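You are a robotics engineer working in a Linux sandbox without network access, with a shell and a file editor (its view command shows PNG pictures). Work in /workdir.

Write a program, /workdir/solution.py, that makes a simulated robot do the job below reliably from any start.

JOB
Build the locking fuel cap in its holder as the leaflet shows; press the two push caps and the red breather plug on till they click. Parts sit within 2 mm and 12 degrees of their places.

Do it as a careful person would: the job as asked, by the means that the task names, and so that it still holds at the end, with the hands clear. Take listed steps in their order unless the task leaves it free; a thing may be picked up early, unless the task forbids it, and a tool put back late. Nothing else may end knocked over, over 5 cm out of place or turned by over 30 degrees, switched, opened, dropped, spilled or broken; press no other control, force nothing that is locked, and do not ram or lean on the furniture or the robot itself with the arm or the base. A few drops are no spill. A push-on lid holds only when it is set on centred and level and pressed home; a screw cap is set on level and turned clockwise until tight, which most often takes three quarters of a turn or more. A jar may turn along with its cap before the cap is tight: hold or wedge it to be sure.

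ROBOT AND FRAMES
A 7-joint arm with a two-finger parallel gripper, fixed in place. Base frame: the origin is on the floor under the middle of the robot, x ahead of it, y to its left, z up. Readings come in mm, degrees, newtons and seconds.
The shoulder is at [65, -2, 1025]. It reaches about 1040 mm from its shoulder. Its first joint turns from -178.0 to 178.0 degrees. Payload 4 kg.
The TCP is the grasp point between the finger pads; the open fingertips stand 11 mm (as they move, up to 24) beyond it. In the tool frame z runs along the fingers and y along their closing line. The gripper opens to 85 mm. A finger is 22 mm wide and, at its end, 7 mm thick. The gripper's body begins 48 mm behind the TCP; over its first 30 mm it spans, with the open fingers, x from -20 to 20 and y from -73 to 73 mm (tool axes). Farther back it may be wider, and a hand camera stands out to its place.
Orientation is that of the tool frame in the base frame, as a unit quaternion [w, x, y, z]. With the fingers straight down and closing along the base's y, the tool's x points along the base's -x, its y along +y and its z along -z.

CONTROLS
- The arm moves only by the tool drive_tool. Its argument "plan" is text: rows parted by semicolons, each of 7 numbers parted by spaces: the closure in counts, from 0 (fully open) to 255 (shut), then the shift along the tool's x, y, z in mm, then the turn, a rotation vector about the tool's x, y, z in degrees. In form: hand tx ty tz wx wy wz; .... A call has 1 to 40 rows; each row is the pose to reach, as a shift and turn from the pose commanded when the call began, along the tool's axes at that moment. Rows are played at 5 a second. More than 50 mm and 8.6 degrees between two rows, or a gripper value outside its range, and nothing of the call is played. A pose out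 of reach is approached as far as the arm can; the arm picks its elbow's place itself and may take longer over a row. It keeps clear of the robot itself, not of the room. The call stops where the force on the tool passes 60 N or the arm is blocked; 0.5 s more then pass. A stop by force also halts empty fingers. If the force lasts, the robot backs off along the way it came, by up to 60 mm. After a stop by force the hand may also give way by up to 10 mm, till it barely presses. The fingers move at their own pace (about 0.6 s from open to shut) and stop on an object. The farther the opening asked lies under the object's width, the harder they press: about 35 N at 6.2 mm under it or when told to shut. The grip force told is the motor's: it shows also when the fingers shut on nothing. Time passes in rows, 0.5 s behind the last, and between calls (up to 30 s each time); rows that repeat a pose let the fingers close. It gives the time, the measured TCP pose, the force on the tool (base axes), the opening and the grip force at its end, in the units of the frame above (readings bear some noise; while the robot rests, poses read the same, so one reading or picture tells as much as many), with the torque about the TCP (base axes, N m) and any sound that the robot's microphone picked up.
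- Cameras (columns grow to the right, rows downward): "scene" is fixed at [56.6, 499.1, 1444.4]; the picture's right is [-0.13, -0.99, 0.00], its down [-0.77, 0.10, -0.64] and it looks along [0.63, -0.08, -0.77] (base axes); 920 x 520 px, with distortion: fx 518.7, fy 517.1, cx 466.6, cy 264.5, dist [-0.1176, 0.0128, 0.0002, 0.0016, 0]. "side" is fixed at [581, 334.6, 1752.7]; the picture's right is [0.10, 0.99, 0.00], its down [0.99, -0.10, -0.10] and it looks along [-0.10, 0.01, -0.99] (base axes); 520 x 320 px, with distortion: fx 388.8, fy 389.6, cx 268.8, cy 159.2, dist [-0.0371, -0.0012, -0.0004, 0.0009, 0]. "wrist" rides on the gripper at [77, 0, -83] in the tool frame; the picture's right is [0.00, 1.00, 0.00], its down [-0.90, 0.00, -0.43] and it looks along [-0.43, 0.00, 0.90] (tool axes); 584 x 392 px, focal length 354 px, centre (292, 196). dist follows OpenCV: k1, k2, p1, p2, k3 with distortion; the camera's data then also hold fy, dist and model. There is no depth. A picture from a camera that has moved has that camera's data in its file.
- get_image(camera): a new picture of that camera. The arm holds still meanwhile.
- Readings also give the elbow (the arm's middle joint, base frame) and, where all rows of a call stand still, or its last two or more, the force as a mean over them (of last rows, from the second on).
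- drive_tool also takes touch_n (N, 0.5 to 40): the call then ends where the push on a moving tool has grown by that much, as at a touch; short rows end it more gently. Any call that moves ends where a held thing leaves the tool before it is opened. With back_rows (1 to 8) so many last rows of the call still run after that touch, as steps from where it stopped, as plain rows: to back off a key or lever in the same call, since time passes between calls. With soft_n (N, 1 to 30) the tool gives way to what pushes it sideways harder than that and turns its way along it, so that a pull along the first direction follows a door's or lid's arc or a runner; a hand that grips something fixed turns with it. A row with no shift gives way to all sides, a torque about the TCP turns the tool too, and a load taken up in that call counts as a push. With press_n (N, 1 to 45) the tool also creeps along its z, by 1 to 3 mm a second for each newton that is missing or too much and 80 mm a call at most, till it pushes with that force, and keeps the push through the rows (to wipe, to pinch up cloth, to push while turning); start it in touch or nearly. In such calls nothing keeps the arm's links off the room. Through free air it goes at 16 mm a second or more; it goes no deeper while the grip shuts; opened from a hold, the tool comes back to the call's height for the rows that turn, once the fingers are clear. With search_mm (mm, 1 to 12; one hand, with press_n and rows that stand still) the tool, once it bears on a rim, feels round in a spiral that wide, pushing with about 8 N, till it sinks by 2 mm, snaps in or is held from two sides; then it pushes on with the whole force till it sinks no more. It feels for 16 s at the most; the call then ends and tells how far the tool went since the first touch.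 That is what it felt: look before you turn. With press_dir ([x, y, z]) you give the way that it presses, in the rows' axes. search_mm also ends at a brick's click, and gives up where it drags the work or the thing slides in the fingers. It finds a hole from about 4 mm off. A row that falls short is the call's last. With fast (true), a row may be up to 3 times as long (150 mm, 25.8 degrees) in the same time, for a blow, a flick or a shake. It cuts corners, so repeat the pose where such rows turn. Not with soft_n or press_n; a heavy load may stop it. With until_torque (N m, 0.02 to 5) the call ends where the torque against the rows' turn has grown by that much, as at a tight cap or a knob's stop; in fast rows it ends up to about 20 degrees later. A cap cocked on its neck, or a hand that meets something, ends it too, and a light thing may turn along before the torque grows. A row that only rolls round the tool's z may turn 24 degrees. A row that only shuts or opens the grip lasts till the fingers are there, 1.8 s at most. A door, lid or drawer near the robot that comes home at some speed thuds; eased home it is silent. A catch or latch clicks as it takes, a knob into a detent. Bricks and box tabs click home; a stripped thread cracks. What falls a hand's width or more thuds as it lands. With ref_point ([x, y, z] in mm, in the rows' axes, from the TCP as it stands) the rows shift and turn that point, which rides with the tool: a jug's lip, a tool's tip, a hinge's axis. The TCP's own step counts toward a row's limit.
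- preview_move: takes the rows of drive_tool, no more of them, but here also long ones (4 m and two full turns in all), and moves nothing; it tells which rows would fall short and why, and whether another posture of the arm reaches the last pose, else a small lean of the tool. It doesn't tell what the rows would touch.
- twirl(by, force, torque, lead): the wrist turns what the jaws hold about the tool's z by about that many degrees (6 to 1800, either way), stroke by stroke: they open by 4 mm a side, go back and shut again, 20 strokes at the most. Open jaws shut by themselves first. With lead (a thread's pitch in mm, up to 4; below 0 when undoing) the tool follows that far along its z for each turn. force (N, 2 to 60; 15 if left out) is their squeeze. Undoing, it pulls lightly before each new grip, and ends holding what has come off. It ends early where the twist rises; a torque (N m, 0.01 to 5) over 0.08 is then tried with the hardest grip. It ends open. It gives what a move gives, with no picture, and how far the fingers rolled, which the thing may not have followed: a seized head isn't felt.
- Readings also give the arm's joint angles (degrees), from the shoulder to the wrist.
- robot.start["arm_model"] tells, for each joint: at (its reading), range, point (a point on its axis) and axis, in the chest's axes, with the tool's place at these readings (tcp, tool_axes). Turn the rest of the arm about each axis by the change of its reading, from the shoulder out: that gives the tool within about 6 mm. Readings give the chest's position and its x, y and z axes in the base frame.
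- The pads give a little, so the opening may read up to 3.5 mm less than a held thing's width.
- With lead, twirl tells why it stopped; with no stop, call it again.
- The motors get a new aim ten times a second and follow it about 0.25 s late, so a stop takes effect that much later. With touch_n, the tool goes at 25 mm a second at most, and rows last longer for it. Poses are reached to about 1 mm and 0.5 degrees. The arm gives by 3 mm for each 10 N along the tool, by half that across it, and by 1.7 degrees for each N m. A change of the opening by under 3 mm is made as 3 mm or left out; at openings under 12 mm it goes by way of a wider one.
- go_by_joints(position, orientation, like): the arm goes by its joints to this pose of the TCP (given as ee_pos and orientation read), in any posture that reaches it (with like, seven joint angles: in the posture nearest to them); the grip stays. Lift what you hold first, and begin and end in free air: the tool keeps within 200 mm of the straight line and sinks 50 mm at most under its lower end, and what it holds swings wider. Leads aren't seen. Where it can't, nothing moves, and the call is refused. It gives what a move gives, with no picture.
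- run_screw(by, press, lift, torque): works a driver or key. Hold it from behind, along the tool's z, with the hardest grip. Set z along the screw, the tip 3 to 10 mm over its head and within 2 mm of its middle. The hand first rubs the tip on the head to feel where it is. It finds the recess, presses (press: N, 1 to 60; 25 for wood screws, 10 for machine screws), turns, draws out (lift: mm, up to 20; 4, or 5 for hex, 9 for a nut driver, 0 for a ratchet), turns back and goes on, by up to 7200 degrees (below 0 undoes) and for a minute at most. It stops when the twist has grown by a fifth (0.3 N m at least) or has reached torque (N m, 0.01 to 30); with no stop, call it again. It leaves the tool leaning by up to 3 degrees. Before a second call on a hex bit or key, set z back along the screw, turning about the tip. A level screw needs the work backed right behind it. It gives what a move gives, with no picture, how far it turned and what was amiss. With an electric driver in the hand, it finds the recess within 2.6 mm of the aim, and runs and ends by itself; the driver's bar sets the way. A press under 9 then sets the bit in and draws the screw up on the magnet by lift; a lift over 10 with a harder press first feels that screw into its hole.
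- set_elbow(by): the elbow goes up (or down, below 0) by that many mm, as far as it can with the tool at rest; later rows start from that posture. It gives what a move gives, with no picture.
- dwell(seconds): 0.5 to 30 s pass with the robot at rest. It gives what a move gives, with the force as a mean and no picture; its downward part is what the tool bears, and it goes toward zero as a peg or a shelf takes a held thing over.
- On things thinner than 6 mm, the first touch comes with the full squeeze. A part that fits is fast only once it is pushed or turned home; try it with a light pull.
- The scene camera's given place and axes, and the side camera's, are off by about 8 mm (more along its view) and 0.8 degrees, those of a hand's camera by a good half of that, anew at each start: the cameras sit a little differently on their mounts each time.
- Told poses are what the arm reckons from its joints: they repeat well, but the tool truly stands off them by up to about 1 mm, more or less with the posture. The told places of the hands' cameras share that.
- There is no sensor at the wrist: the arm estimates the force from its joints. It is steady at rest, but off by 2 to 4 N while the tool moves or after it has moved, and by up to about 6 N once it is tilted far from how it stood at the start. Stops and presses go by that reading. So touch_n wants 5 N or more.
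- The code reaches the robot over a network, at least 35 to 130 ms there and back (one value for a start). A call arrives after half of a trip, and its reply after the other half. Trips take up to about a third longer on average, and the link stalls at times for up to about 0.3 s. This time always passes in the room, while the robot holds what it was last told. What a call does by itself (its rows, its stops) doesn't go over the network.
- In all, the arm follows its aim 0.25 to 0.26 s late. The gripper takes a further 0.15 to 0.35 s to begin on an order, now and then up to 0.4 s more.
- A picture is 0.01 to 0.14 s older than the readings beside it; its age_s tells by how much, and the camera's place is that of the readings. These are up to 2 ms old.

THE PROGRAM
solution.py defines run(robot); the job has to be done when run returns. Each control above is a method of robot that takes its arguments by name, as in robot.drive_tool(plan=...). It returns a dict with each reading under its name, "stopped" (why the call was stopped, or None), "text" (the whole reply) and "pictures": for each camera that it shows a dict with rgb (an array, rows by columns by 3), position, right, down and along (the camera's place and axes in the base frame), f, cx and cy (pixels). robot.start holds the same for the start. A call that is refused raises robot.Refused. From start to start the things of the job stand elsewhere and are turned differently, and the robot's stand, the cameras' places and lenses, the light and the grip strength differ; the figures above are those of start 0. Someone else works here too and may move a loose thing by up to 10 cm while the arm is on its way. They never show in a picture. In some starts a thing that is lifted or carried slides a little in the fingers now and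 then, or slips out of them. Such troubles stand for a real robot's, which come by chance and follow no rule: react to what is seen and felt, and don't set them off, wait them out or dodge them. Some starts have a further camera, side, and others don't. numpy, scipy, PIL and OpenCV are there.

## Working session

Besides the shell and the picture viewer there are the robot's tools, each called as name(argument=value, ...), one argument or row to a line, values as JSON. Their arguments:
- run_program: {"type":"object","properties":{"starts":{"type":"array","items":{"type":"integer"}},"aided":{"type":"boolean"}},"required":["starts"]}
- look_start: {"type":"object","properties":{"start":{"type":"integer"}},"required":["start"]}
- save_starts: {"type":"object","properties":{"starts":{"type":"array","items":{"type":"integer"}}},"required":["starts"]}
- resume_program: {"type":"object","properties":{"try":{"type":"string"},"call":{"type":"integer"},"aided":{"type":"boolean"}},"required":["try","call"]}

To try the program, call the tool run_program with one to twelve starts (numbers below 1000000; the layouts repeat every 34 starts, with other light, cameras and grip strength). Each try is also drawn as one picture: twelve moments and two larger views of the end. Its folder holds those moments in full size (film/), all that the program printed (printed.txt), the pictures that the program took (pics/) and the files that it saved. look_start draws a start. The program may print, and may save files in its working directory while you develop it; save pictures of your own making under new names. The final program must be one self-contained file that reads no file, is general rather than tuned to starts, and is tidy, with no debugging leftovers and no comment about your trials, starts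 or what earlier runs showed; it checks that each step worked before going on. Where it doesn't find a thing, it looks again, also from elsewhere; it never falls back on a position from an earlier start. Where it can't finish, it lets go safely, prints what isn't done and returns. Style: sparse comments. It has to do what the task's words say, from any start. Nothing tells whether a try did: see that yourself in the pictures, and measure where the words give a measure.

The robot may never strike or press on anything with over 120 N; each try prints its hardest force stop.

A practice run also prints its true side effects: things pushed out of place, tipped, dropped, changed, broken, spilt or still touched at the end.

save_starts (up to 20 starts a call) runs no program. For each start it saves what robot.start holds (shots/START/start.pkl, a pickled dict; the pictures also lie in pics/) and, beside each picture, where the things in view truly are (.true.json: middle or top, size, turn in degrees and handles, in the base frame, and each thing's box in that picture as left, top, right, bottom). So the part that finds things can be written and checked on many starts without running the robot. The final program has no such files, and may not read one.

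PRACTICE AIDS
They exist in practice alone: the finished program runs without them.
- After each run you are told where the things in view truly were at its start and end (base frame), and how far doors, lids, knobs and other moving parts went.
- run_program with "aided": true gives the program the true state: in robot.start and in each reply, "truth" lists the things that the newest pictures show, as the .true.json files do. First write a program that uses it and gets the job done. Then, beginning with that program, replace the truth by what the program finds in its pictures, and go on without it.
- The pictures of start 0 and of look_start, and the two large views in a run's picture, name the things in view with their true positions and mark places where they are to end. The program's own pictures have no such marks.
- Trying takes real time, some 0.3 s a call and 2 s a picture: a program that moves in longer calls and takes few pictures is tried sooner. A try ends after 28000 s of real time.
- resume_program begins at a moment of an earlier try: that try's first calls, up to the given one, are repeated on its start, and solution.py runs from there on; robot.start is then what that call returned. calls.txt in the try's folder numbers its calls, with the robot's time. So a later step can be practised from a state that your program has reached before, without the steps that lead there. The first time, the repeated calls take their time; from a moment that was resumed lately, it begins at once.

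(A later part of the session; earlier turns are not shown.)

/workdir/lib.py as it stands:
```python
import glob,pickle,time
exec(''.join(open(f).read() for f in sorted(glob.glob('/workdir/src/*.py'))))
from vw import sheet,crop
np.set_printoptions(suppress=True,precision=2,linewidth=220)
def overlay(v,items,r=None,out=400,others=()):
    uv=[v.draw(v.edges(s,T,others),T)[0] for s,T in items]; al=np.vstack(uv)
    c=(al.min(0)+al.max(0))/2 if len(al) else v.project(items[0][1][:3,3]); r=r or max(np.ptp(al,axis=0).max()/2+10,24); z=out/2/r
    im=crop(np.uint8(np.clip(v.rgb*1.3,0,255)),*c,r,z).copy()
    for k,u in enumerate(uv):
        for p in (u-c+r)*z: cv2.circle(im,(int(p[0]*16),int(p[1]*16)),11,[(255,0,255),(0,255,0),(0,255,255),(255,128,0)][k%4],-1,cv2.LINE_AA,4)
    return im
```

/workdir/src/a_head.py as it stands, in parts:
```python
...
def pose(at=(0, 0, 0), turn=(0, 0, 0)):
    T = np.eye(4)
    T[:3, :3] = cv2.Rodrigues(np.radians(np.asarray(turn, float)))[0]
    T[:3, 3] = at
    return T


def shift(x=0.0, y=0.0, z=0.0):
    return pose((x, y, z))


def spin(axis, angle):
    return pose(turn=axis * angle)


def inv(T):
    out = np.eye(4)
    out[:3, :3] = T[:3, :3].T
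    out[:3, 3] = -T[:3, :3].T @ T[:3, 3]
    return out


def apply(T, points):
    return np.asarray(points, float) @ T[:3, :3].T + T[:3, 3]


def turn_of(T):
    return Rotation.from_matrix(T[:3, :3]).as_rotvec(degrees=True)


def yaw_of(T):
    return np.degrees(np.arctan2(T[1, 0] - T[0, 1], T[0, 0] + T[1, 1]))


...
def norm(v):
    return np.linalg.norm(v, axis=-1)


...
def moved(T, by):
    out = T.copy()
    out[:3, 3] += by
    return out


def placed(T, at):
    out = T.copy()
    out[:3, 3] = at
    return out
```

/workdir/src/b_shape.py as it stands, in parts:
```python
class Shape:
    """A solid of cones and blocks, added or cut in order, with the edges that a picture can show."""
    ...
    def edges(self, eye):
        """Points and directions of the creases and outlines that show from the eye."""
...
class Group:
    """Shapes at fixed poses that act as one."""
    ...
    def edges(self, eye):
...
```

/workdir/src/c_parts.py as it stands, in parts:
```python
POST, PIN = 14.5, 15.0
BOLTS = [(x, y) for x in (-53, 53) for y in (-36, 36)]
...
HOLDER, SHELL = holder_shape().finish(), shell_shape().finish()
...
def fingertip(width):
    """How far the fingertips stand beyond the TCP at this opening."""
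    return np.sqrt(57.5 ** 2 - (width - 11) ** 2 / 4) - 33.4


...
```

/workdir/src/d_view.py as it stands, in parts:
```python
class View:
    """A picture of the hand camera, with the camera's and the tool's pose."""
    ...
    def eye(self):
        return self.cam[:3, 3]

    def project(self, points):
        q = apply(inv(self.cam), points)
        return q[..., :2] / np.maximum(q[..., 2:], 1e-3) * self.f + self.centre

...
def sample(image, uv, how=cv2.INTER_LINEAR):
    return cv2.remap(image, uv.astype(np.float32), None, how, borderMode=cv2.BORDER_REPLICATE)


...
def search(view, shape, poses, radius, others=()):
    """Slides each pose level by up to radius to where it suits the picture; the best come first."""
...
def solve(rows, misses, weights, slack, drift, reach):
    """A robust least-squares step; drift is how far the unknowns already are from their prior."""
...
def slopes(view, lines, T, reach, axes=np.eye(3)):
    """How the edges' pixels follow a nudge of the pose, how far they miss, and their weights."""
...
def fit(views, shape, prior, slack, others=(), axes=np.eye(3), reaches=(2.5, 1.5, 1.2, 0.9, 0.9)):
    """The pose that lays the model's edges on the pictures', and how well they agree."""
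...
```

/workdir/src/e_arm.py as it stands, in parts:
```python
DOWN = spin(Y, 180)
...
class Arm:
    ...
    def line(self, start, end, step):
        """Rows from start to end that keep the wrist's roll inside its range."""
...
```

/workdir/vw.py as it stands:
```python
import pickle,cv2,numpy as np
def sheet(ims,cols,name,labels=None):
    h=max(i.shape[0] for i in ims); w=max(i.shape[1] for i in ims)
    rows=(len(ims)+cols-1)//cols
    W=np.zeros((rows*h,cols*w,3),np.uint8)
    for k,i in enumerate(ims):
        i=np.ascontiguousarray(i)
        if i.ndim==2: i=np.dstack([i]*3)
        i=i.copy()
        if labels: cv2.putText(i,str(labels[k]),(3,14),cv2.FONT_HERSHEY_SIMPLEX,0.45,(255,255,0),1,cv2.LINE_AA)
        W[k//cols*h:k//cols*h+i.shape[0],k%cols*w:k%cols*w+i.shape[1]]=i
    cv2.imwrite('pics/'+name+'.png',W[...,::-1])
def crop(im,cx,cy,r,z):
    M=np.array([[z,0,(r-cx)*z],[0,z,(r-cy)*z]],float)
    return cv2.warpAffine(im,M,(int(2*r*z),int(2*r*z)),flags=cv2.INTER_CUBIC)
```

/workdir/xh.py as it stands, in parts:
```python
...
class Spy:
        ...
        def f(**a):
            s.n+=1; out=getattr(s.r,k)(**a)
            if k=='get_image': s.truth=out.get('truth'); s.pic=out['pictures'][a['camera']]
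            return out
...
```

run_program(
  starts=[13,14,15,16,17,18,19,20,21,23,24,25],
  aided=true,
)

```text
start 13: the program ran to its end; ended at 33 s after 27 calls; force stops 0; side effects: none; picture: runs/022_start13/film.png
truly, at the start (base frame, mm): fuel cap barrel middle [489.0, 337.0, 755.0], turned 109.0 degrees; seal spring middle [375.0, 538.0, 763.0], turned -71.0 degrees; seal plate middle [406.0, 447.0, 761.0], turned -71.0 degrees; rubber gasket middle [284.0, 507.0, 762.0], turned -71.0 degrees; latch body middle [631.0, 471.0, 749.0], turned 119.0 degrees; drive cam middle [522.0, 238.0, 745.0], turned 114.0 degrees; brass latch middle [596.0, 177.0, 757.0], turned -36.0 degrees; brass latch middle [637.0, 136.0, 757.0], turned -50.0 degrees; latch cover middle [614.0, 235.0, 761.0], turned -34.0 degrees; push cap middle [750.0, 68.0, 745.0], turned -152.0 degrees; push cap middle [684.0, 367.0, 745.0], turned -174.0 degrees; breather plug middle [559.0, 47.0, 746.0], turned 12.0 degrees; ring board middle [345.0, 477.0, 751.0], turned -71.0 degrees; fuel cap shell middle [557.0, 359.0, 771.0], turned -45.0 degrees
truly, at the end (base frame, mm): fuel cap barrel middle [489.0, 337.0, 755.0], turned 109.0 degrees; seal spring middle [375.0, 538.0, 763.0], turned -71.0 degrees; seal plate middle [406.0, 447.0, 761.0], turned -71.0 degrees; rubber gasket middle [284.0, 507.0, 762.0], turned -71.0 degrees; latch body middle [631.0, 471.0, 749.0], turned 119.0 degrees; drive cam middle [522.0, 238.0, 745.0], turned 114.0 degrees; brass latch middle [596.0, 177.0, 757.0], turned -36.0 degrees; brass latch middle [637.0, 136.0, 757.0], turned -50.0 degrees; latch cover middle [614.0, 235.0, 761.0], turned -34.0 degrees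; push cap middle [750.0, 68.0, 745.0], turned -152.0 degrees; push cap middle [684.0, 367.0, 745.0], turned -174.0 degrees; breather plug middle [559.0, 47.0, 746.0], turned 12.0 degrees; fuel cap shell middle [557.0, 359.0, 771.0], turned -45.0 degrees; latch board middle [617.0, 159.0, 751.0], turned -44.0 degrees; leaflet middle [793.0, 534.0, 873.0], turned -48.0 degrees; ring board middle [345.0, 477.0, 751.0], turned -71.0 degrees
joints 2.9 [36.9, 42.1, -2.3, 54.5, -22.9, 90.6, 106.9] [0.16 0.06 0.06] None
cal [556.85 359.52 739.56] 0.5684352385470332 [60.5, 48.2, 50.7, 63.5, -31.0, 73.7, -27.4] -51.07088720150431

start 14: the program ran to its end; ended at 27 s after 25 calls; force stops 0; side effects: none; picture: runs/022_start14/film.png
truly, at the start (base frame, mm): fuel cap barrel middle [340.0, 326.0, 755.0], turned -103.0 degrees; seal spring middle [472.0, 584.0, 763.0], turned -102.0 degrees; seal plate middle [452.0, 490.0, 761.0], turned -102.0 degrees; rubber gasket middle [378.0, 604.0, 762.0], turned -102.0 degrees; latch body middle [607.0, 522.0, 749.0], turned 143.0 degrees; drive cam middle [574.0, 277.0, 745.0], turned 88.0 degrees; brass latch middle [476.0, 123.0, 757.0], turned -82.0 degrees; brass latch middle [476.0, 65.0, 757.0], turned -96.0 degrees; latch cover middle [530.0, 150.0, 761.0], turned -80.0 degrees; push cap middle [676.0, -47.0, 745.0], turned 7.0 degrees; push cap middle [548.0, -45.0, 745.0], turned 5.0 degrees; breather plug middle [610.0, 4.0, 746.0], turned 117.0 degrees; fuel cap shell middle [498.0, 310.0, 771.0], turned -90.0 degrees; latch board middle [478.0, 95.0, 751.0], turned -90.0 degrees; ring board middle [415.0, 547.0, 751.0], turned -102.0 degrees
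truly, at the end (base frame, mm): fuel cap barrel middle [340.0, 326.0, 755.0], turned -103.0 degrees; seal spring middle [472.0, 584.0, 763.0], turned -102.0 degrees; seal plate middle [452.0, 490.0, 761.0], turned -102.0 degrees; rubber gasket middle [378.0, 604.0, 762.0], turned -102.0 degrees; latch body middle [607.0, 522.0, 749.0], turned 143.0 degrees; drive cam middle [574.0, 277.0, 745.0], turned 88.0 degrees; brass latch middle [476.0, 123.0, 757.0], turned -82.0 degrees; brass latch middle [476.0, 65.0, 757.0], turned -96.0 degrees; latch cover middle [530.0, 150.0, 761.0], turned -80.0 degrees; push cap middle [676.0, -47.0, 745.0], turned 7.0 degrees; push cap middle [548.0, -45.0, 745.0], turned 5.0 degrees; breather plug middle [610.0, 4.0, 746.0], turned 117.0 degrees; fuel cap shell middle [498.0, 310.0, 771.0], turned -90.0 degrees; latch board middle [478.0, 95.0, 751.0], turned -90.0 degrees; leaflet middle [794.0, 340.0, 873.0], turned -99.0 degrees; ring board middle [415.0, 547.0, 751.0], turned -102.0 degrees
joints 3.5 [22.8, 42.0, -0.9, 54.5, -23.8, 91.0, 107.5] [-0.24 -0.    0.06] None
cal [497.3  310.16 739.66] 0.7161369476494549 [68.7, 39.8, 55.1, 83.2, -29.1, 65.0, -22.8] -52.489482765760286

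start 15: the program ran to its end; ended at 31 s after 25 calls; force stops 0; side effects: none; picture: runs/022_start15/film.png
truly, at the start (base frame, mm): fuel cap barrel middle [514.0, 68.0, 767.0], turned 31.0 degrees; seal spring middle [286.0, 525.0, 763.0], turned -74.0 degrees; seal plate middle [313.0, 433.0, 761.0], turned -74.0 degrees; rubber gasket middle [194.0, 498.0, 762.0], turned -74.0 degrees; latch body middle [564.0, 396.0, 749.0], turned 38.0 degrees; drive cam middle [538.0, 442.0, 745.0], turned 27.0 degrees; brass latch middle [541.0, 170.0, 757.0], turned -35.0 degrees; brass latch middle [583.0, 130.0, 757.0], turned -49.0 degrees; latch cover middle [558.0, 228.0, 761.0], turned -33.0 degrees; push cap middle [543.0, 330.0, 753.0], turned 175.0 degrees; push cap middle [465.0, 495.0, 745.0], turned 66.0 degrees; breather plug middle [417.0, 297.0, 746.0], turned 150.0 degrees; fuel cap shell middle [486.0, 359.0, 771.0], turned -45.0 degrees; latch board middle [562.0, 153.0, 751.0], turned -43.0 degrees; leaflet middle [619.0, 578.0, 873.0], turned -53.0 degrees; ring board middle [254.0, 466.0, 751.0], turned -74.0 degrees
truly, at the end (base frame, mm): fuel cap barrel middle [514.0, 68.0, 767.0], turned 31.0 degrees; seal spring middle [286.0, 525.0, 763.0], turned -74.0 degrees; seal plate middle [313.0, 433.0, 761.0], turned -74.0 degrees; rubber gasket middle [194.0, 498.0, 762.0], turned -74.0 degrees; latch body middle [564.0, 396.0, 749.0], turned 38.0 degrees; drive cam middle [538.0, 442.0, 745.0], turned 27.0 degrees; brass latch middle [541.0, 170.0, 757.0], turned -35.0 degrees; brass latch middle [583.0, 130.0, 757.0], turned -49.0 degrees; latch cover middle [558.0, 228.0, 761.0], turned -33.0 degrees; push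 cap middle [543.0, 330.0, 753.0], turned 175.0 degrees; push cap middle [465.0, 495.0, 745.0], turned 66.0 degrees; breather plug middle [417.0, 297.0, 746.0], turned 150.0 degrees; fuel cap shell middle [486.0, 359.0, 771.0], turned -45.0 degrees; leaflet middle [619.0, 578.0, 873.0], turned -53.0 degrees; latch board middle [562.0, 153.0, 751.0], turned -43.0 degrees; ring board middle [254.0, 466.0, 751.0], turned -74.0 degrees
joints 3.8 [12.2, 42.1, -2.6, 54.7, -22.9, 90.4, 106.9] [-0.25 -0.66  0.03] None
cal [485.62 358.76 739.98] 0.6624999020341056 [68.8, 40.2, 49.9, 76.8, -25.9, 67.5, -26.2] -51.433281185241015

start 16: the program ran to its end; ended at 44 s after 27 calls; force stops 0; side effects: none; picture: runs/022_start16/film.png
truly, at the start (base frame, mm): fuel cap barrel middle [747.0, 32.0, 767.0], turned -103.0 degrees; seal spring middle [418.0, 417.0, 763.0], turned -43.0 degrees; seal plate middle [489.0, 351.0, 761.0], turned -43.0 degrees; rubber gasket middle [353.0, 347.0, 762.0], turned -43.0 degrees; latch body middle [364.0, 515.0, 749.0], turned -44.0 degrees; drive cam middle [698.0, 194.0, 757.0], turned -56.0 degrees; brass latch middle [740.0, 163.0, 757.0], turned -35.0 degrees; brass latch middle [782.0, 122.0, 757.0], turned -49.0 degrees; latch cover middle [757.0, 220.0, 761.0], turned -33.0 degrees; push cap middle [648.0, -62.0, 745.0], turned -110.0 degrees; breather plug middle [756.0, -28.0, 746.0], turned 131.0 degrees
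truly, at the end (base frame, mm): fuel cap barrel middle [747.0, 32.0, 767.0], turned -103.0 degrees; seal spring middle [418.0, 417.0, 763.0], turned -43.0 degrees; seal plate middle [489.0, 351.0, 761.0], turned -43.0 degrees; rubber gasket middle [353.0, 347.0, 762.0], turned -43.0 degrees; latch body middle [364.0, 515.0, 749.0], turned -44.0 degrees; drive cam middle [698.0, 194.0, 757.0], turned -56.0 degrees; brass latch middle [740.0, 163.0, 757.0], turned -35.0 degrees; brass latch middle [782.0, 122.0, 757.0], turned -49.0 degrees; latch cover middle [757.0, 220.0, 761.0], turned -33.0 degrees; push cap middle [648.0, -62.0, 745.0], turned -110.0 degrees; breather plug middle [756.0, -28.0, 746.0], turned 131.0 degrees; fuel cap shell middle [593.0, 253.0, 771.0], turned -45.0 degrees; latch board middle [762.0, 145.0, 751.0], turned -43.0 degrees; leaflet middle [838.0, 406.0, 873.0], turned -38.0 degrees; ring board middle [421.0, 349.0, 751.0], turned -43.0 degrees
joints 14.3 [-34.7, 41.8, -3.0, 54.9, -22.3, 90.2, 106.4] [-0.36  0.12 -0.05] None
cal [592.46 253.37 739.46] 0.784529811319072 [47.6, 43.5, 39.9, 68.1, -21.2, 68.6, -32.4] -51.85051996307579

start 17: the program ran to its end; ended at 35 s after 27 calls; force stops 0; side effects: none; picture: runs/022_start17/film.png
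truly, at the start (base frame, mm): fuel cap barrel middle [666.0, 173.0, 767.0], turned -22.0 degrees; seal spring middle [376.0, 605.0, 763.0], turned -49.0 degrees; seal plate middle [439.0, 532.0, 761.0], turned -49.0 degrees; rubber gasket middle [303.0, 543.0, 762.0], turned -49.0 degrees; latch body middle [233.0, 617.0, 749.0], turned -12.0 degrees; drive cam middle [793.0, 138.0, 745.0], turned -65.0 degrees; brass latch middle [674.0, 298.0, 757.0], turned -39.0 degrees; brass latch middle [713.0, 256.0, 757.0], turned -53.0 degrees; latch cover middle [695.0, 355.0, 761.0], turned -37.0 degrees; push cap middle [606.0, 487.0, 745.0], turned -113.0 degrees; push cap middle [548.0, 265.0, 745.0], turned -126.0 degrees; breather plug middle [507.0, 278.0, 746.0], turned 59.0 degrees; fuel cap shell middle [522.0, 395.0, 771.0], turned -45.0 degrees; latch board middle [694.0, 279.0, 751.0], turned -47.0 degrees
truly, at the end (base frame, mm): fuel cap barrel middle [666.0, 173.0, 767.0], turned -22.0 degrees; seal spring middle [376.0, 605.0, 763.0], turned -49.0 degrees; seal plate middle [439.0, 532.0, 761.0], turned -49.0 degrees; rubber gasket middle [303.0, 543.0, 762.0], turned -49.0 degrees; latch body middle [233.0, 617.0, 749.0], turned -12.0 degrees; drive cam middle [793.0, 138.0, 745.0], turned -65.0 degrees; brass latch middle [674.0, 298.0, 757.0], turned -39.0 degrees; brass latch middle [713.0, 256.0, 757.0], turned -53.0 degrees; latch cover middle [695.0, 355.0, 761.0], turned -37.0 degrees; push cap middle [606.0, 487.0, 745.0], turned -113.0 degrees; push cap middle [548.0, 265.0, 745.0], turned -126.0 degrees; breather plug middle [507.0, 278.0, 746.0], turned 59.0 degrees; fuel cap shell middle [522.0, 395.0, 771.0], turned -45.0 degrees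; latch board middle [694.0, 279.0, 751.0], turned -47.0 degrees; leaflet middle [774.0, 542.0, 873.0], turned -44.0 degrees; ring board middle [371.0, 538.0, 751.0], turned -49.0 degrees
joints 4.2 [-1.2, 42.2, -2.3, 54.4, -23.0, 90.6, 106.9] [-0.18 -0.15 -0.53] None
cal [521.82 394.16 738.66] 0.5308247645198899 [61.9, 45.4, 41.9, 63.3, -23.8, 72.2, -31.3] -50.63679081269294

start 18: the program ran to its end; ended at 34 s after 27 calls; force stops 0; side effects: none; picture: runs/022_start18/film.png
truly, at the start (base frame, mm): fuel cap barrel middle [384.0, 296.0, 755.0], turned -98.0 degrees; seal spring middle [264.0, 491.0, 763.0], turned -29.0 degrees; seal plate middle [348.0, 444.0, 761.0], turned -29.0 degrees; rubber gasket middle [217.0, 407.0, 762.0], turned -29.0 degrees; latch body middle [394.0, 545.0, 749.0], turned 115.0 degrees; drive cam middle [702.0, -13.0, 745.0], turned -127.0 degrees; brass latch middle [600.0, 152.0, 757.0], turned -35.0 degrees; brass latch middle [642.0, 113.0, 757.0], turned -49.0 degrees; latch cover middle [616.0, 210.0, 761.0], turned -33.0 degrees; push cap middle [552.0, 180.0, 757.0], turned 178.0 degrees; push cap middle [470.0, 66.0, 745.0], turned -64.0 degrees; breather plug middle [608.0, 302.0, 746.0], turned -5.0 degrees; ring board middle [282.0, 425.0, 751.0], turned -29.0 degrees; fuel cap shell middle [486.0, 288.0, 771.0], turned -45.0 degrees
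truly, at the end (base frame, mm): fuel cap barrel middle [384.0, 296.0, 755.0], turned -98.0 degrees; seal spring middle [264.0, 491.0, 763.0], turned -29.0 degrees; seal plate middle [348.0, 444.0, 761.0], turned -29.0 degrees; rubber gasket middle [217.0, 407.0, 762.0], turned -29.0 degrees; latch body middle [394.0, 545.0, 749.0], turned 115.0 degrees; drive cam middle [702.0, -13.0, 745.0], turned -127.0 degrees; brass latch middle [600.0, 152.0, 757.0], turned -35.0 degrees; brass latch middle [642.0, 113.0, 757.0], turned -49.0 degrees; latch cover middle [616.0, 210.0, 761.0], turned -33.0 degrees; push cap middle [552.0, 180.0, 757.0], turned 178.0 degrees; push cap middle [470.0, 66.0, 745.0], turned -64.0 degrees; breather plug middle [608.0, 302.0, 746.0], turned -5.0 degrees; fuel cap shell middle [486.0, 288.0, 771.0], turned -45.0 degrees; latch board middle [621.0, 135.0, 751.0], turned -43.0 degrees; leaflet middle [654.0, 535.0, 873.0], turned -51.0 degrees; ring board middle [282.0, 425.0, 751.0], turned -29.0 degrees
joints 3.1 [51.7, 42.1, -1.6, 54.6, -23.5, 90.6, 107.3] [1.08 0.32 0.4 ] None
cal [485.87 288.49 739.09] 1.0912800647343026 [72.4, 39.2, 62.1, 87.0, -31.8, 65.7, -19.3] -52.7768332663805

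start 19: the program ran to its end; ended at 27 s after 25 calls; force stops 0; side effects: none; picture: runs/022_start19/film.png
truly, at the start (base frame, mm): fuel cap barrel middle [465.0, 327.0, 755.0], turned 96.0 degrees; seal spring middle [289.0, 596.0, 763.0], turned -38.0 degrees; seal plate middle [364.0, 537.0, 761.0], turned -38.0 degrees; rubber gasket middle [229.0, 521.0, 762.0], turned -38.0 degrees; latch body middle [535.0, 501.0, 749.0], turned 166.0 degrees; drive cam middle [628.0, 196.0, 757.0], turned 100.0 degrees; brass latch middle [578.0, 181.0, 757.0], turned -12.0 degrees; brass latch middle [632.0, 161.0, 757.0], turned -26.0 degrees; latch cover middle [571.0, 241.0, 761.0], turned -10.0 degrees; push cap middle [673.0, 405.0, 745.0], turned -168.0 degrees; push cap middle [845.0, 350.0, 745.0], turned -126.0 degrees; breather plug middle [672.0, 92.0, 758.0], turned 39.0 degrees; fuel cap shell middle [522.0, 395.0, 771.0], turned -45.0 degrees; ring board middle [297.0, 529.0, 751.0], turned -38.0 degrees; latch board middle [605.0, 173.0, 751.0], turned -20.0 degrees
truly, at the end (base frame, mm): fuel cap barrel middle [465.0, 327.0, 755.0], turned 96.0 degrees; seal spring middle [289.0, 596.0, 763.0], turned -38.0 degrees; seal plate middle [364.0, 537.0, 761.0], turned -38.0 degrees; rubber gasket middle [229.0, 521.0, 762.0], turned -38.0 degrees; latch body middle [535.0, 501.0, 749.0], turned 166.0 degrees; drive cam middle [628.0, 196.0, 757.0], turned 100.0 degrees; brass latch middle [578.0, 181.0, 757.0], turned -12.0 degrees; brass latch middle [632.0, 161.0, 757.0], turned -26.0 degrees; latch cover middle [571.0, 241.0, 761.0], turned -10.0 degrees; push cap middle [673.0, 405.0, 745.0], turned -168.0 degrees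; push cap middle [845.0, 350.0, 745.0], turned -126.0 degrees; breather plug middle [672.0, 92.0, 758.0], turned 39.0 degrees; fuel cap shell middle [522.0, 395.0, 771.0], turned -45.0 degrees; leaflet middle [703.0, 607.0, 873.0], turned -51.0 degrees; latch board middle [605.0, 173.0, 751.0], turned -20.0 degrees; ring board middle [297.0, 529.0, 751.0], turned -38.0 degrees
joints 3.7 [30.7, 42.3, -1.9, 54.2, -23.1, 91.0, 106.6] [ 0.38 -0.   -0.36] None
cal [521.71 394.22 739.99] 0.4734281536948478 [65.5, 47.7, 50.5, 65.7, -30.5, 72.3, -26.9] -51.30167546000927

start 20: the program ran to its end; ended at 45 s after 27 calls; force stops 0; side effects: none; picture: runs/022_start20/film.png
truly, at the start (base frame, mm): fuel cap barrel middle [458.0, 324.0, 755.0], turned -20.0 degrees; seal spring middle [311.0, 473.0, 763.0], turned -41.0 degrees; seal plate middle [384.0, 410.0, 761.0], turned -41.0 degrees; rubber gasket middle [248.0, 400.0, 762.0], turned -41.0 degrees; latch body middle [471.0, 401.0, 749.0], turned 73.0 degrees; drive cam middle [562.0, 39.0, 757.0], turned -93.0 degrees; brass latch middle [642.0, 51.0, 757.0], turned -43.0 degrees; brass latch middle [678.0, 5.0, 757.0], turned -57.0 degrees; latch cover middle [666.0, 106.0, 761.0], turned -41.0 degrees; push cap middle [817.0, 107.0, 745.0], turned 60.0 degrees; push cap middle [493.0, 129.0, 745.0], turned 18.0 degrees; breather plug middle [740.0, 159.0, 746.0], turned -88.0 degrees; latch board middle [661.0, 30.0, 751.0], turned -51.0 degrees; fuel cap shell middle [522.0, 253.0, 771.0], turned -45.0 degrees
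truly, at the end (base frame, mm): fuel cap barrel middle [458.0, 324.0, 755.0], turned -20.0 degrees; seal spring middle [311.0, 473.0, 763.0], turned -41.0 degrees; seal plate middle [384.0, 410.0, 761.0], turned -41.0 degrees; rubber gasket middle [248.0, 400.0, 762.0], turned -41.0 degrees; latch body middle [471.0, 401.0, 749.0], turned 73.0 degrees; drive cam middle [562.0, 39.0, 757.0], turned -93.0 degrees; brass latch middle [642.0, 51.0, 757.0], turned -43.0 degrees; brass latch middle [678.0, 5.0, 757.0], turned -57.0 degrees; latch cover middle [666.0, 106.0, 761.0], turned -41.0 degrees; push cap middle [817.0, 107.0, 745.0], turned 60.0 degrees; push cap middle [493.0, 129.0, 745.0], turned 18.0 degrees; breather plug middle [740.0, 159.0, 746.0], turned -88.0 degrees; fuel cap shell middle [522.0, 253.0, 771.0], turned -45.0 degrees; leaflet middle [698.0, 492.0, 873.0], turned -33.0 degrees; latch board middle [661.0, 30.0, 751.0], turned -51.0 degrees; ring board middle [316.0, 405.0, 751.0], turned -41.0 degrees
joints 14.8 [-28.7, 42.0, -2.6, 54.8, -23.0, 90.4, 106.7] [-0.4   0.27  0.3 ] None
cal [521.71 254.2  738.98] 0.9343416775899417 [57.8, 34.9, 45.3, 82.9, -20.0, 64.1, -29.5] -52.3231529326013

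start 21: the program ran to its end; ended at 28 s after 25 calls; force stops 0; side effects: none; picture: runs/022_start21/film.png
truly, at the start (base frame, mm): fuel cap barrel middle [374.0, 227.0, 755.0], turned -157.0 degrees; seal spring middle [315.0, 444.0, 763.0], turned -46.0 degrees; seal plate middle [382.0, 375.0, 761.0], turned -46.0 degrees; rubber gasket middle [246.0, 378.0, 762.0], turned -46.0 degrees; latch body middle [298.0, 592.0, 749.0], turned -63.0 degrees; drive cam middle [663.0, 61.0, 757.0], turned 144.0 degrees; brass latch middle [588.0, 107.0, 757.0], turned -54.0 degrees; brass latch middle [615.0, 56.0, 757.0], turned -68.0 degrees; latch cover middle [623.0, 156.0, 761.0], turned -52.0 degrees; push cap middle [549.0, 316.0, 745.0], turned 140.0 degrees; push cap middle [402.0, 196.0, 745.0], turned 75.0 degrees; breather plug middle [630.0, 287.0, 746.0], turned 114.0 degrees; fuel cap shell middle [486.0, 288.0, 771.0], turned -45.0 degrees; ring board middle [314.0, 376.0, 751.0], turned -46.0 degrees; latch board middle [603.0, 83.0, 751.0], turned -62.0 degrees
truly, at the end (base frame, mm): fuel cap barrel middle [374.0, 227.0, 755.0], turned -157.0 degrees; seal spring middle [315.0, 444.0, 763.0], turned -46.0 degrees; seal plate middle [382.0, 375.0, 761.0], turned -46.0 degrees; rubber gasket middle [246.0, 378.0, 762.0], turned -46.0 degrees; latch body middle [298.0, 592.0, 749.0], turned -63.0 degrees; drive cam middle [663.0, 61.0, 757.0], turned 144.0 degrees; brass latch middle [588.0, 107.0, 757.0], turned -54.0 degrees; brass latch middle [615.0, 56.0, 757.0], turned -68.0 degrees; latch cover middle [623.0, 156.0, 761.0], turned -52.0 degrees; push cap middle [549.0, 316.0, 745.0], turned 140.0 degrees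; push cap middle [402.0, 196.0, 745.0], turned 75.0 degrees; breather plug middle [630.0, 287.0, 746.0], turned 114.0 degrees; fuel cap shell middle [486.0, 288.0, 771.0], turned -45.0 degrees; ring board middle [314.0, 376.0, 751.0], turned -46.0 degrees; latch board middle [603.0, 83.0, 751.0], turned -62.0 degrees; leaflet middle [773.0, 417.0, 873.0], turned -35.0 degrees
joints 3.3 [17.4, 42.3, -3.9, 54.2, -21.9, 90.7, 105.7] [ 0.04 -0.13 -0.14] None
cal [486.46 288.74 739.56] 0.5705299531746323 [69.7, 36.0, 54.0, 88.0, -25.5, 62.3, -25.0] -53.85512471064397

start 23: the program ran to its end; ended at 29 s after 25 calls; force stops 0; side effects: none; picture: runs/022_start23/film.png
truly, at the start (base frame, mm): fuel cap barrel middle [728.0, 289.0, 755.0], turned 40.0 degrees; seal spring middle [389.0, 423.0, 763.0], turned -18.0 degrees; seal plate middle [480.0, 394.0, 761.0], turned -18.0 degrees; rubber gasket middle [359.0, 332.0, 762.0], turned -18.0 degrees; latch body middle [402.0, 239.0, 749.0], turned -132.0 degrees; drive cam middle [605.0, 157.0, 745.0], turned 95.0 degrees; brass latch middle [709.0, 109.0, 757.0], turned -36.0 degrees; brass latch middle [750.0, 68.0, 757.0], turned -50.0 degrees; latch cover middle [727.0, 166.0, 761.0], turned -34.0 degrees; push cap middle [815.0, -37.0, 745.0], turned -173.0 degrees; push cap middle [637.0, 5.0, 745.0], turned -114.0 degrees; breather plug middle [673.0, 96.0, 758.0], turned -132.0 degrees; fuel cap shell middle [593.0, 253.0, 771.0], turned -45.0 degrees; latch board middle [730.0, 91.0, 751.0], turned -44.0 degrees; ring board middle [420.0, 363.0, 751.0], turned -18.0 degrees; leaflet middle [767.0, 469.0, 873.0], turned -44.0 degrees
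truly, at the end (base frame, mm): fuel cap barrel middle [728.0, 289.0, 755.0], turned 40.0 degrees; seal spring middle [389.0, 423.0, 763.0], turned -18.0 degrees; seal plate middle [480.0, 394.0, 761.0], turned -18.0 degrees; rubber gasket middle [359.0, 332.0, 762.0], turned -18.0 degrees; latch body middle [402.0, 239.0, 749.0], turned -132.0 degrees; drive cam middle [605.0, 157.0, 745.0], turned 95.0 degrees; brass latch middle [709.0, 109.0, 757.0], turned -36.0 degrees; brass latch middle [750.0, 68.0, 757.0], turned -50.0 degrees; latch cover middle [727.0, 166.0, 761.0], turned -34.0 degrees; push cap middle [815.0, -37.0, 745.0], turned -173.0 degrees; push cap middle [637.0, 5.0, 745.0], turned -114.0 degrees; breather plug middle [673.0, 96.0, 758.0], turned -132.0 degrees; fuel cap shell middle [593.0, 253.0, 771.0], turned -45.0 degrees; latch board middle [730.0, 91.0, 751.0], turned -44.0 degrees; leaflet middle [767.0, 469.0, 873.0], turned -44.0 degrees; ring board middle [420.0, 363.0, 751.0], turned -18.0 degrees
joints 3.8 [1.7, 42.2, -2.5, 54.3, -22.9, 90.8, 106.5] [0.26 0.16 0.24] None
cal [592.39 253.4  738.28] 0.6590287902994681 [50.7, 45.0, 47.1, 69.5, -27.2, 69.6, -27.9] -51.34727026496396

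start 24: the program ran to its end; ended at 39 s after 25 calls; force stops 0; side effects: none; picture: runs/022_start24/film.png
truly, at the start (base frame, mm): fuel cap barrel middle [654.0, 506.0, 755.0], turned 22.0 degrees; seal spring middle [341.0, 542.0, 763.0], turned -38.0 degrees; seal plate middle [416.0, 482.0, 761.0], turned -38.0 degrees; rubber gasket middle [281.0, 466.0, 762.0], turned -38.0 degrees; latch body middle [460.0, 380.0, 749.0], turned -136.0 degrees; drive cam middle [796.0, 361.0, 745.0], turned 101.0 degrees; brass latch middle [674.0, 282.0, 757.0], turned -37.0 degrees; brass latch middle [715.0, 241.0, 757.0], turned -51.0 degrees; latch cover middle [693.0, 339.0, 761.0], turned -35.0 degrees; push cap middle [532.0, 189.0, 745.0], turned -76.0 degrees; push cap middle [744.0, 100.0, 745.0], turned -40.0 degrees; breather plug middle [631.0, 301.0, 758.0], turned -54.0 degrees; white-marked lever middle [901.0, -127.0, 761.0], turned -45.0 degrees; latch board middle [695.0, 264.0, 751.0], turned -45.0 degrees
truly, at the end (base frame, mm): fuel cap barrel middle [654.0, 506.0, 755.0], turned 22.0 degrees; seal spring middle [341.0, 542.0, 763.0], turned -38.0 degrees; seal plate middle [416.0, 482.0, 761.0], turned -38.0 degrees; rubber gasket middle [281.0, 466.0, 762.0], turned -38.0 degrees; latch body middle [460.0, 380.0, 749.0], turned -136.0 degrees; drive cam middle [796.0, 361.0, 745.0], turned 101.0 degrees; brass latch middle [674.0, 282.0, 757.0], turned -37.0 degrees; brass latch middle [715.0, 241.0, 757.0], turned -51.0 degrees; latch cover middle [693.0, 339.0, 761.0], turned -35.0 degrees; push cap middle [532.0, 189.0, 745.0], turned -76.0 degrees; push cap middle [744.0, 100.0, 745.0], turned -40.0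 degrees; breather plug middle [631.0, 301.0, 758.0], turned -54.0 degrees; fuel cap shell middle [557.0, 430.0, 771.0], turned -45.0 degrees; latch board middle [695.0, 264.0, 751.0], turned -45.0 degrees; leaflet middle [781.0, 605.0, 873.0], turned -34.0 degrees; ring board middle [349.0, 474.0, 751.0], turned -38.0 degrees
joints 15.1 [-25.3, 42.1, -3.0, 54.7, -22.8, 90.5, 106.7] [-0.16  0.3   0.03] None
skip 0 (np.float64(-20.003761211665278), np.float64(113.91398295836927), np.float64(119.41396796929608))
cal [557.12 429.76 739.38] 0.3997509948425253 [54.3, 50.0, 29.4, 50.7, -16.0, 75.8, -38.2] -50.05312203602865

start 25: the program ran to its end; ended at 33 s after 27 calls; force stops 0; side effects: none; picture: runs/022_start25/film.png
truly, at the start (base frame, mm): fuel cap barrel middle [636.0, 299.0, 755.0], turned -20.0 degrees; seal spring middle [235.0, 595.0, 763.0], turned -24.0 degrees; seal plate middle [323.0, 556.0, 761.0], turned -24.0 degrees; rubber gasket middle [196.0, 507.0, 762.0], turned -24.0 degrees; latch body middle [435.0, 460.0, 749.0], turned -179.0 degrees; drive cam middle [372.0, 249.0, 745.0], turned 7.0 degrees; brass latch middle [489.0, 126.0, 757.0], turned -6.0 degrees; brass latch middle [545.0, 111.0, 757.0], turned -20.0 degrees; latch cover middle [476.0, 184.0, 761.0], turned -4.0 degrees; push cap middle [511.0, 452.0, 745.0], turned 153.0 degrees; push cap middle [561.0, 355.0, 745.0], turned -25.0 degrees; breather plug middle [535.0, 178.0, 758.0], turned 142.0 degrees; latch board middle [517.0, 120.0, 751.0], turned -14.0 degrees; fuel cap shell middle [416.0, 359.0, 771.0], turned -45.0 degrees
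truly, at the end (base frame, mm): fuel cap barrel middle [636.0, 299.0, 755.0], turned -20.0 degrees; seal spring middle [235.0, 595.0, 763.0], turned -24.0 degrees; seal plate middle [323.0, 556.0, 761.0], turned -24.0 degrees; rubber gasket middle [196.0, 507.0, 762.0], turned -24.0 degrees; latch body middle [435.0, 460.0, 749.0], turned -179.0 degrees; drive cam middle [372.0, 249.0, 745.0], turned 7.0 degrees; brass latch middle [489.0, 126.0, 757.0], turned -6.0 degrees; brass latch middle [545.0, 111.0, 757.0], turned -20.0 degrees; latch cover middle [476.0, 184.0, 761.0], turned -4.0 degrees; push cap middle [511.0, 452.0, 745.0], turned 153.0 degrees; push cap middle [561.0, 355.0, 745.0], turned -25.0 degrees; breather plug middle [535.0, 178.0, 758.0], turned 142.0 degrees; fuel cap shell middle [416.0, 359.0, 771.0], turned -45.0 degrees; leaflet middle [586.0, 563.0, 873.0], turned -47.0 degrees; ring board middle [260.0, 532.0, 751.0], turned -24.0 degrees; latch board middle [517.0, 120.0, 751.0], turned -14.0 degrees
joints 4.5 [-6.7, 42.0, -0.9, 54.8, -23.7, 90.7, 107.4] [ 0.21  0.33 -0.72] None
cal [415.85 359.62 740.21] 0.46973905186626397 [78.5, 34.2, 49.1, 88.6, -22.0, 60.9, -27.9] -53.92174930471453
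```

```bash
cd /workdir && cat > data.py <<'E'
from lib import *
RUNS={int(f.split('start')[-1]):f for f in sorted(glob.glob('runs/02[0-2]_start*'))}
def load(i):
    L=pickle.load(open(RUNS[i]+'/shots.pkl','rb')); C=pickle.load(open(RUNS[i]+'/cal.pkl','rb'))
    TR={}
    for l in L:
        for t in l['truth']: TR[(t['name'],tuple(t['centre']))]=t
    return L,C,list(TR.values())
def mk(l,D=np.eye(4)):
    v=View(l,l['w']); v.cam=v.told@D; v.tool=l['tool']; return v
E
cat > c4.py <<'E'
from data import *
def pads_shape(w):
    s,tip=Shape(1.0),fingertip(w)
    for side in(-1,1):
        s.line((-7,side*w/2,tip),(7,side*w/2,tip)).line((-11,side*w/2,tip-18),(-11,side*w/2,tip-5)).line((11,side*(w/2+7),tip-18),(11,side*(w/2+7),tip-5))
    return np.vstack(s.lines)
G=Group([(HOLDER,np.eye(4)),(SHELL,shift(z=8))]); out={}
for i in sorted(RUNS):
    L,C,TR=load(i); H=C['H']; D=C['D']
    V=[mk(l,D) for l in L if l['tag']!='find']; S=[]
    for v in V:
        T,q=fit([v],HOLDER,H,(2,2,3,.2,.2,.5)); T2,q2=fit([v],G,H,(2,2,3,.2,.2,.5))
        S.append((v.told,inv(v.cam)@T,q,inv(v.cam)@T2,q2,len(v.edges(HOLDER,H))))
    lines=pads_shape(85); T=np.eye(4); slack=np.array([5,5,5,.01,.01,.01]); drift=np.zeros(6)
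    for reach in (2.5,1.5,1.2,.9,.9):
        data=[]
        for v in V:
            rows,m,w=slopes(v,lines,v.tool@T,reach,v.tool[:3,:3]); data.append((rows,m,w))
        drift+=solve(*map(np.concatenate,zip(*data)),slack,drift,reach); T=shift(*drift[:3])
    sh=[t for t in TR if t['name']=='fuel cap shell'][0]
    print(i,D[:3,3],turn_of(D),'H-true',H[:3,3]-[*sh['centre'][:2],740],'pads',drift[:3],'sum',round(H[2,3]-740+drift[2],2),[round(np.median(d[1][k:k+13]),1) for d in data[-1:] for k in (0,14,27,40,54,67)])
    out[i]=dict(S=S,H=H,D=D,pads=inv(V[0].cam)@V[0].tool@T,mount=inv(V[0].tool)@V[0].told,true=sh['centre'])
pickle.dump(out,open('c4.pkl','wb'))
E
python c4.py
```

```text
0 [-4.22 -5.94  7.93] [-0.02  0.05 -0.08] H-true [ 0.29 -0.   -0.05] pads [-0.18  0.07 -0.41] sum -0.46 [np.float64(0.1), np.float64(-0.9), np.float64(0.4), np.float64(0.2), np.float64(0.9), np.float64(-0.0)]
1 [ 1.54 -1.24 -9.68] [-0.16  0.26  0.12] H-true [-0.51 -0.06  0.95] pads [ 0.4  -0.05 -0.69] sum 0.25 [np.float64(-0.0), np.float64(-1.3), np.float64(0.1), np.float64(0.1), np.float64(-0.1), np.float64(-1.5)]
2 [  1.35  -4.98 -16.27] [ 0.22 -0.18 -0.01] H-true [-0.74 -0.3  -0.41] pads [ 0.16 -0.21 -0.66] sum -1.07 [np.float64(0.3), np.float64(-1.2), np.float64(0.0), np.float64(0.0), np.float64(0.3), np.float64(-0.8)]
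3 [-1.45  3.84  4.58] [ 0.2  -0.59 -0.05] H-true [ 1.19  0.46 -0.9 ] pads [0.1  0.45 0.64] sum -0.26 [np.float64(-0.2), np.float64(-0.6), np.float64(0.5), np.float64(-0.3), np.float64(1.1), np.float64(0.0)]
4 [-0.91  5.14  3.4 ] [-0.29  0.12 -0.21] H-true [0.07 0.16 0.18] pads [-0.11 -0.19 -0.43] sum -0.25 [np.float64(0.2), np.float64(-1.0), np.float64(0.3), np.float64(-0.1), np.float64(1.1), np.float64(-0.6)]
5 [ 3.56 -2.07 -3.51] [ 0.2  -0.33 -0.11] H-true [ 0.05  1.03 -0.87] pads [ 0.28 -0.53  0.96] sum 0.08 [np.float64(0.2), np.float64(-0.9), np.float64(0.5), np.float64(0.3), np.float64(0.3), np.float64(-1.0)]
6 [ 4.18  0.62 -1.13] [ 0.17  0.02 -0.05] H-true [-0.19 -0.64 -1.24] pads [-0.22  0.01  1.37] sum 0.13 [np.float64(0.3), np.float64(-0.0), np.float64(0.8), np.float64(0.1), np.float64(1.4), np.float64(0.3)]
7 [-1.65 -1.2   0.94] [ 0.56  0.16 -0.21] H-true [-0.62  0.04  0.1 ] pads [-0.41 -0.04 -0.17] sum -0.07 [np.float64(0.0), np.float64(-1.1), np.float64(-0.0), np.float64(0.2), np.float64(1.0), np.float64(0.0)]
8 [-0.83 -1.52  5.29] [-0.1  -0.15 -0.06] H-true [0.13 1.04 0.11] pads [ 0.3   0.02 -0.16] sum -0.06 [np.float64(-0.1), np.float64(-0.3), np.float64(1.0), np.float64(0.0), np.float64(1.3), np.float64(0.0)]
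9 [-1.03 -3.25  0.96] [ 0.19 -0.27 -0.02] H-true [0.23 1.01 0.71] pads [-0.3   0.2   0.31] sum 1.02 [np.float64(-0.1), np.float64(-1.2), np.float64(-0.0), np.float64(-0.1), np.float64(0.8), np.float64(-0.4)]
10 [-1.3  1.1 -4.6] [ 0.04 -0.03 -0.03] H-true [-0.08  0.88 -0.14] pads [-0.22  0.25 -0.22] sum -0.36 [np.float64(-0.3), np.float64(-0.3), np.float64(0.6), np.float64(-0.2), np.float64(1.2), np.float64(-0.1)]
11 [ 5.69 -0.59  2.56] [ 0.46 -0.18  0.16] H-true [-0.09 -0.59 -0.93] pads [-0.24  0.23  0.73] sum -0.2 [np.float64(0.0), np.float64(-0.1), np.float64(0.8), np.float64(0.0), np.float64(1.4), np.float64(0.3)]
12 [-0.22  0.19 -1.14] [-0.01 -0.27 -0.02] H-true [ 0.47  0.78 -0.67] pads [-0.22  0.53  0.45] sum -0.22 [np.float64(-0.2), np.float64(-0.3), np.float64(0.7), np.float64(-0.3), np.float64(1.3), np.float64(0.2)]
13 [ 0.81 -2.88 -1.36] [ 0.02 -0.27  0.21] H-true [-0.15  0.52 -0.44] pads [ 0.52 -0.04  0.34] sum -0.11 [np.float64(-0.1), np.float64(-0.8), np.float64(0.4), np.float64(-0.1), np.float64(-0.0), np.float64(-1.4)]
14 [-4.46 -1.01 -3.38] [-0.    0.47 -0.17] H-true [-0.7   0.16 -0.34] pads [ 0.37 -0.27  0.08] sum -0.26 [np.float64(-0.3), np.float64(-1.2), np.float64(0.1), np.float64(0.0), np.float64(0.1), np.float64(-1.4)]
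15 [-4.17  1.48  9.04] [ 0.12 -0.01 -0.2 ] H-true [-0.38 -0.24 -0.02] pads [ 0.29 -0.44 -0.5 ] sum -0.52 [np.float64(0.3), np.float64(-1.3), np.float64(0.1), np.float64(0.3), np.float64(-0.2), np.float64(-1.5)]
16 [ 3.71  0.52 -2.07] [-0.55  0.11 -0.1 ] H-true [-0.54  0.37 -0.54] pads [ 0.38 -0.15  0.43] sum -0.11 [np.float64(0.1), np.float64(-1.3), np.float64(-0.1), np.float64(0.4), np.float64(-0.2), np.float64(-1.2)]
17 [ 1.54 -2.74  6.35] [ 0.01  0.35 -0.07] H-true [-0.18 -0.84 -1.34] pads [-0.1   0.05  0.93] sum -0.4 [np.float64(0.1), np.float64(-0.1), np.float64(1.1), np.float64(0.1), np.float64(1.6), np.float64(0.4)]
18 [-1.25 -1.8   5.9 ] [ 0.19 -0.01 -0.21] H-true [-0.13  0.49 -0.91] pads [0.11 0.28 0.72] sum -0.19 [np.float64(-0.1), np.float64(-0.9), np.float64(0.1), np.float64(-0.1), np.float64(0.7), np.float64(-0.4)]
19 [-4.18  1.53 -5.76] [ 0.11  0.08 -0.09] H-true [-0.29 -0.78 -0.01] pads [-0.09  0.08 -0.07] sum -0.08 [np.float64(-0.0), np.float64(0.0), np.float64(1.2), np.float64(0.0), np.float64(1.2), np.float64(-0.2)]
20 [-0.99 -0.57 12.95] [ 0.56 -0.37  0.07] H-true [-0.29  1.2  -1.02] pads [ 0.01 -0.1   0.59] sum -0.43 [np.float64(-0.2), np.float64(-1.3), np.float64(-0.2), np.float64(-0.3), np.float64(0.8), np.float64(-0.4)]
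21 [-2.45 -6.17 -0.98] [ 0.1   0.14 -0.05] H-true [ 0.46  0.74 -0.44] pads [0.07 0.06 0.56] sum 0.12 [np.float64(-0.1), np.float64(-1.1), np.float64(0.0), np.float64(-0.2), np.float64(0.6), np.float64(-0.4)]
22 [-0.91 -4.29  3.94] [ 0.3   0.34 -0.12] H-true [ 0.09 -0.09 -0.07] pads [0.28 0.41 0.25] sum 0.18 [np.float64(-0.2), np.float64(-0.3), np.float64(1.0), np.float64(-0.3), np.float64(1.3), np.float64(-0.0)]
23 [ 1.15 -0.97 -6.58] [-0.16 -0.07 -0.03] H-true [-0.61  0.4  -1.72] pads [-0.2  -0.11  1.32] sum -0.4 [np.float64(0.1), np.float64(-0.8), np.float64(0.0), np.float64(0.0), np.float64(0.7), np.float64(-0.5)]
24 [-4.71 -4.25 -2.65] [0.25 0.13 0.1 ] H-true [ 0.12 -0.24 -0.62] pads [-0.05  0.12  0.62] sum -0.0 [np.float64(-0.1), np.float64(-1.0), np.float64(0.2), np.float64(-0.1), np.float64(1.0), np.float64(-0.1)]
25 [ 0.71 -1.57 -2.37] [ 0.28  0.34 -0.15] H-true [-0.15  0.62  0.21] pads [-0.    0.29 -0.3 ] sum -0.09 [np.float64(0.0), np.float64(-1.0), np.float64(0.1), np.float64(-0.3), np.float64(1.0), np.float64(-0.4)]
```

```bash
cd /workdir && cat > src/f_eye.py <<'E'


class Eye:
    """The hand camera: takes views, and learns how it truly sits on the hand."""

    def __init__(self, arm):
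        self.arm, self.fault, self.mounts = arm, np.eye(4), []
        self.look()

    def look(self):
        view = View(self.arm.robot.get_image(camera="wrist")["pictures"]["wrist"], self.arm.width)
        self.mounts.append(inv(self.arm.now) @ view.told)
        self.mount = pose(np.median([T[:3, 3] for T in self.mounts], 0), np.median([turn_of(T) for T in self.mounts], 0))
        view.cam, view.tool = view.told @ self.fault, view.told @ inv(self.mount)
        return view

    def viewpoint(self, at, distance, yaw, tilt=0, aside=0):
        """The tool pose that shows this point at this distance, that far below the picture's middle."""
        T = spin(Z, yaw) @ DOWN @ spin(Y, tilt)
        return placed(T, at - apply(T @ self.mount @ self.fault, [0, aside, distance]))

    def sight_fingertips(self, views):
        """The point between the fully open fingertips, in the camera's frame."""
        tip, edges = fingertip(OPEN), Shape()
        for y in (-OPEN / 2, OPEN / 2):
            edges.line((-7, y, tip), (7, y, tip))
        slack, drift = np.array([0.01, 5, 5, 0.01, 0.01, 0.01]), np.zeros(6)
        for reach in (3, 2, 1.2, 0.9):
            data = zip(*(slopes(view, np.vstack(edges.lines), view.tool @ pose(drift[:3]), reach, view.tool[:3, :3])
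                         for view in views))
            drift += solve(*map(np.concatenate, data), slack, drift, reach)
        return apply(inv(self.mount @ self.fault), drift[:3] + Z * tip)

    def calibrate(self, sightings, holder, tips=None):
        """Sightings are views with the holder's pose in the camera's frame. Gives the holder and the scatter."""
        def misses(x):
            fault = pose(x[:3], x[3:6])
            out = [x[:3] / (4, 4, 8), x[3:6] / 0.4]
            if tips is not None:
                out.append((apply(self.mount @ fault, tips) - Z * fingertip(OPEN))[1:] / 0.15)
            for view, seen in sightings:
                reckoned = inv(view.told @ fault) @ pose(x[6:9], Z * x[9])
                far = max(norm(seen[:3, 3]) / 200, 1)
                out.append((apply(reckoned, 12 * Z) - apply(seen, 12 * Z)) / (0.25 * far, 0.25 * far, 0.4 * far ** 2))
                out.append(turn_of(inv(reckoned) @ seen) / (0.8, 0.8, 0.2))
            return np.concatenate(out)
        best = least_squares(misses, np.r_[np.zeros(6), holder[:3, 3], yaw_of(holder)], loss="soft_l1")
        self.fault = pose(best.x[:3], best.x[3:6])
        for view, _ in sightings:
            view.cam = view.told @ self.fault
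        return pose(best.x[6:9], Z * best.x[9]), best.fun.std()


def sight_holder(view, guess, depth, turn, radius):
    """The holder's pose in a view, where its distance, turn and place are this uncertain."""
    way = guess[:3, 3] - view.eye
    steps = np.arange(-int(50 * depth / norm(way)), int(50 * depth / norm(way)) + 1) / 50
    poses = [moved(guess, way * s) @ spin(Z, a) for s in steps for a in np.arange(-turn, turn + 1, 2)]
    fits = [fit([view], HOLDER, T, (3, 3, 3, 0.3, 0.3, 1)) for _, T in search(view, HOLDER, poses, radius)[:3]]
    return max(fits, key=lambda item: item[1], default=(guess, 0.0))
E
sed -i 's/^POST, PIN = 14.5, 15.0/POST, PIN, OPEN = 14.5, 15.0, 85.0/' src/c_parts.py
cat > c5.py <<'E'
from data import *
O=pickle.load(open('c4.pkl','rb')); R={}
for i in sorted(RUNS):
    L,C,TR=load(i); o=O[i]; L=[l for l in L if l['tag']!='find']
    if len(L)<10: continue
    V=[mk(l,C['D']) for l in L]
    e=Eye.__new__(Eye); e.mount=o['mount']; e.fault=C['D']; tips=e.sight_fingertips(V[6:])
    for name,idx,g,tp in [('all',[1,2,3,5,6,7,8,9],1,tips),('allG',[1,2,3,5,6,7,8,9],3,tips),('no5',[1,2,3,6,7,8,9],1,tips),('3',[1,2,3,6,8,9],1,tips),('2',[1,2,3,6,8],1,tips),('2b',[2,6,7,8],1,tips),('notips',[1,2,3,5,6,7,8,9],1,None)]:
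        S=[(V[k],o['S'][k][g]) for k in idx if o['S'][k][g+1]>.5]
        H,sc=e.calibrate(S,C['H'],tp); R.setdefault(name,[]).append(np.r_[H[2,3]-740,H[:2,3]-np.array(o['true'][:2]),e.fault[:3,3],turn_of(e.fault),sc])
ref=np.array(R['all'])
for n,r in R.items():
    r=np.array(r); print(n,'z',r[:,0].mean().round(2),r[:,0].std().round(2),abs(r[:,0]).max().round(2),'xy',r[:,1:3].std(0),'vs all',(r-ref)[:,:9].std(0),r[:,9].max())
print(np.array(R['no5'])[:,0])
E
python c5.py
```

```text
all z -0.08 0.3 0.88 xy [0.43 0.58] vs all [0. 0. 0. 0. 0. 0. 0. 0. 0.] 0.8027952073913392
allG z 0.16 0.29 0.95 xy [0.43 0.57] vs all [0.17 0.05 0.03 0.07 0.11 0.02 0.02 0.02 0.02] 0.7675604648188996
no5 z -0.0 0.31 0.95 xy [0.43 0.59] vs all [0.08 0.02 0.03 0.01 0.06 0.02 0.01 0.01 0.01] 0.7896081137299968
3 z 0.1 0.35 1.03 xy [0.44 0.59] vs all [0.16 0.06 0.05 0.05 0.12 0.03 0.02 0.01 0.01] 0.8052066747728042
2 z 0.12 0.36 1.03 xy [0.43 0.56] vs all [0.19 0.09 0.07 0.07 0.19 0.04 0.06 0.03 0.02] 0.8248863104881721
2b z -0.02 0.31 0.98 xy [0.41 0.56] vs all [0.12 0.07 0.06 0.24 0.19 0.02 0.07 0.1  0.19] 0.838117035046912
notips z -0.38 0.65 1.45 xy [0.43 0.58] vs all [0.62 0.04 0.01 0.18 0.42 0.6  0.06 0.03 0.03] 0.7739083685109545
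[-0.13  0.21 -0.95 -0.02 -0.07  0.32  0.25  0.03  0.64 -0.25 -0.12  0.02  0.23  0.03 -0.32  0.08  0.07 -0.16  0.08 -0.46  0.21  0.4  -0.14 -0.  ]
```

```bash
cd /workdir && cat > c6.py <<'E'
from data import *
def mosaic(views,centre,z,mm=2.0,n=600):
    g=(np.arange(n)-n/2)*mm; pts=np.dstack([*np.meshgrid(centre[0]+g,centre[1]+g),np.full((n,n),z)])
    out=np.zeros((n,n,3),np.float32); best=np.full((n,n),np.inf)
    for v in views:
        uv=v.project(pts); ok=(uv>2).all(-1)&(uv<v.size-3).all(-1)&~((uv[...,1]>255)&(abs(uv[...,0]-292)>105))
        d=np.where(ok,norm(pts-v.eye),np.inf); m=d<best; out[m]=sample(v.rgb,uv)[m]; best[m]=d[m]
    return out
ims=[]
import sys
for i in map(int,sys.argv[1:]):
    L,C,TR=load(i); V=[mk(l,C['D']) for l in L if l['tag']=='survey']
    ims.append(np.uint8(mosaic(V,C['H'][:3,3],746,2.2,480)))
sheet(ims,4,'a',sys.argv[1:])
E
python c6.py 0 1 2 3 4 5 6 7 8 9 10 11
```

```text
(no output)
```

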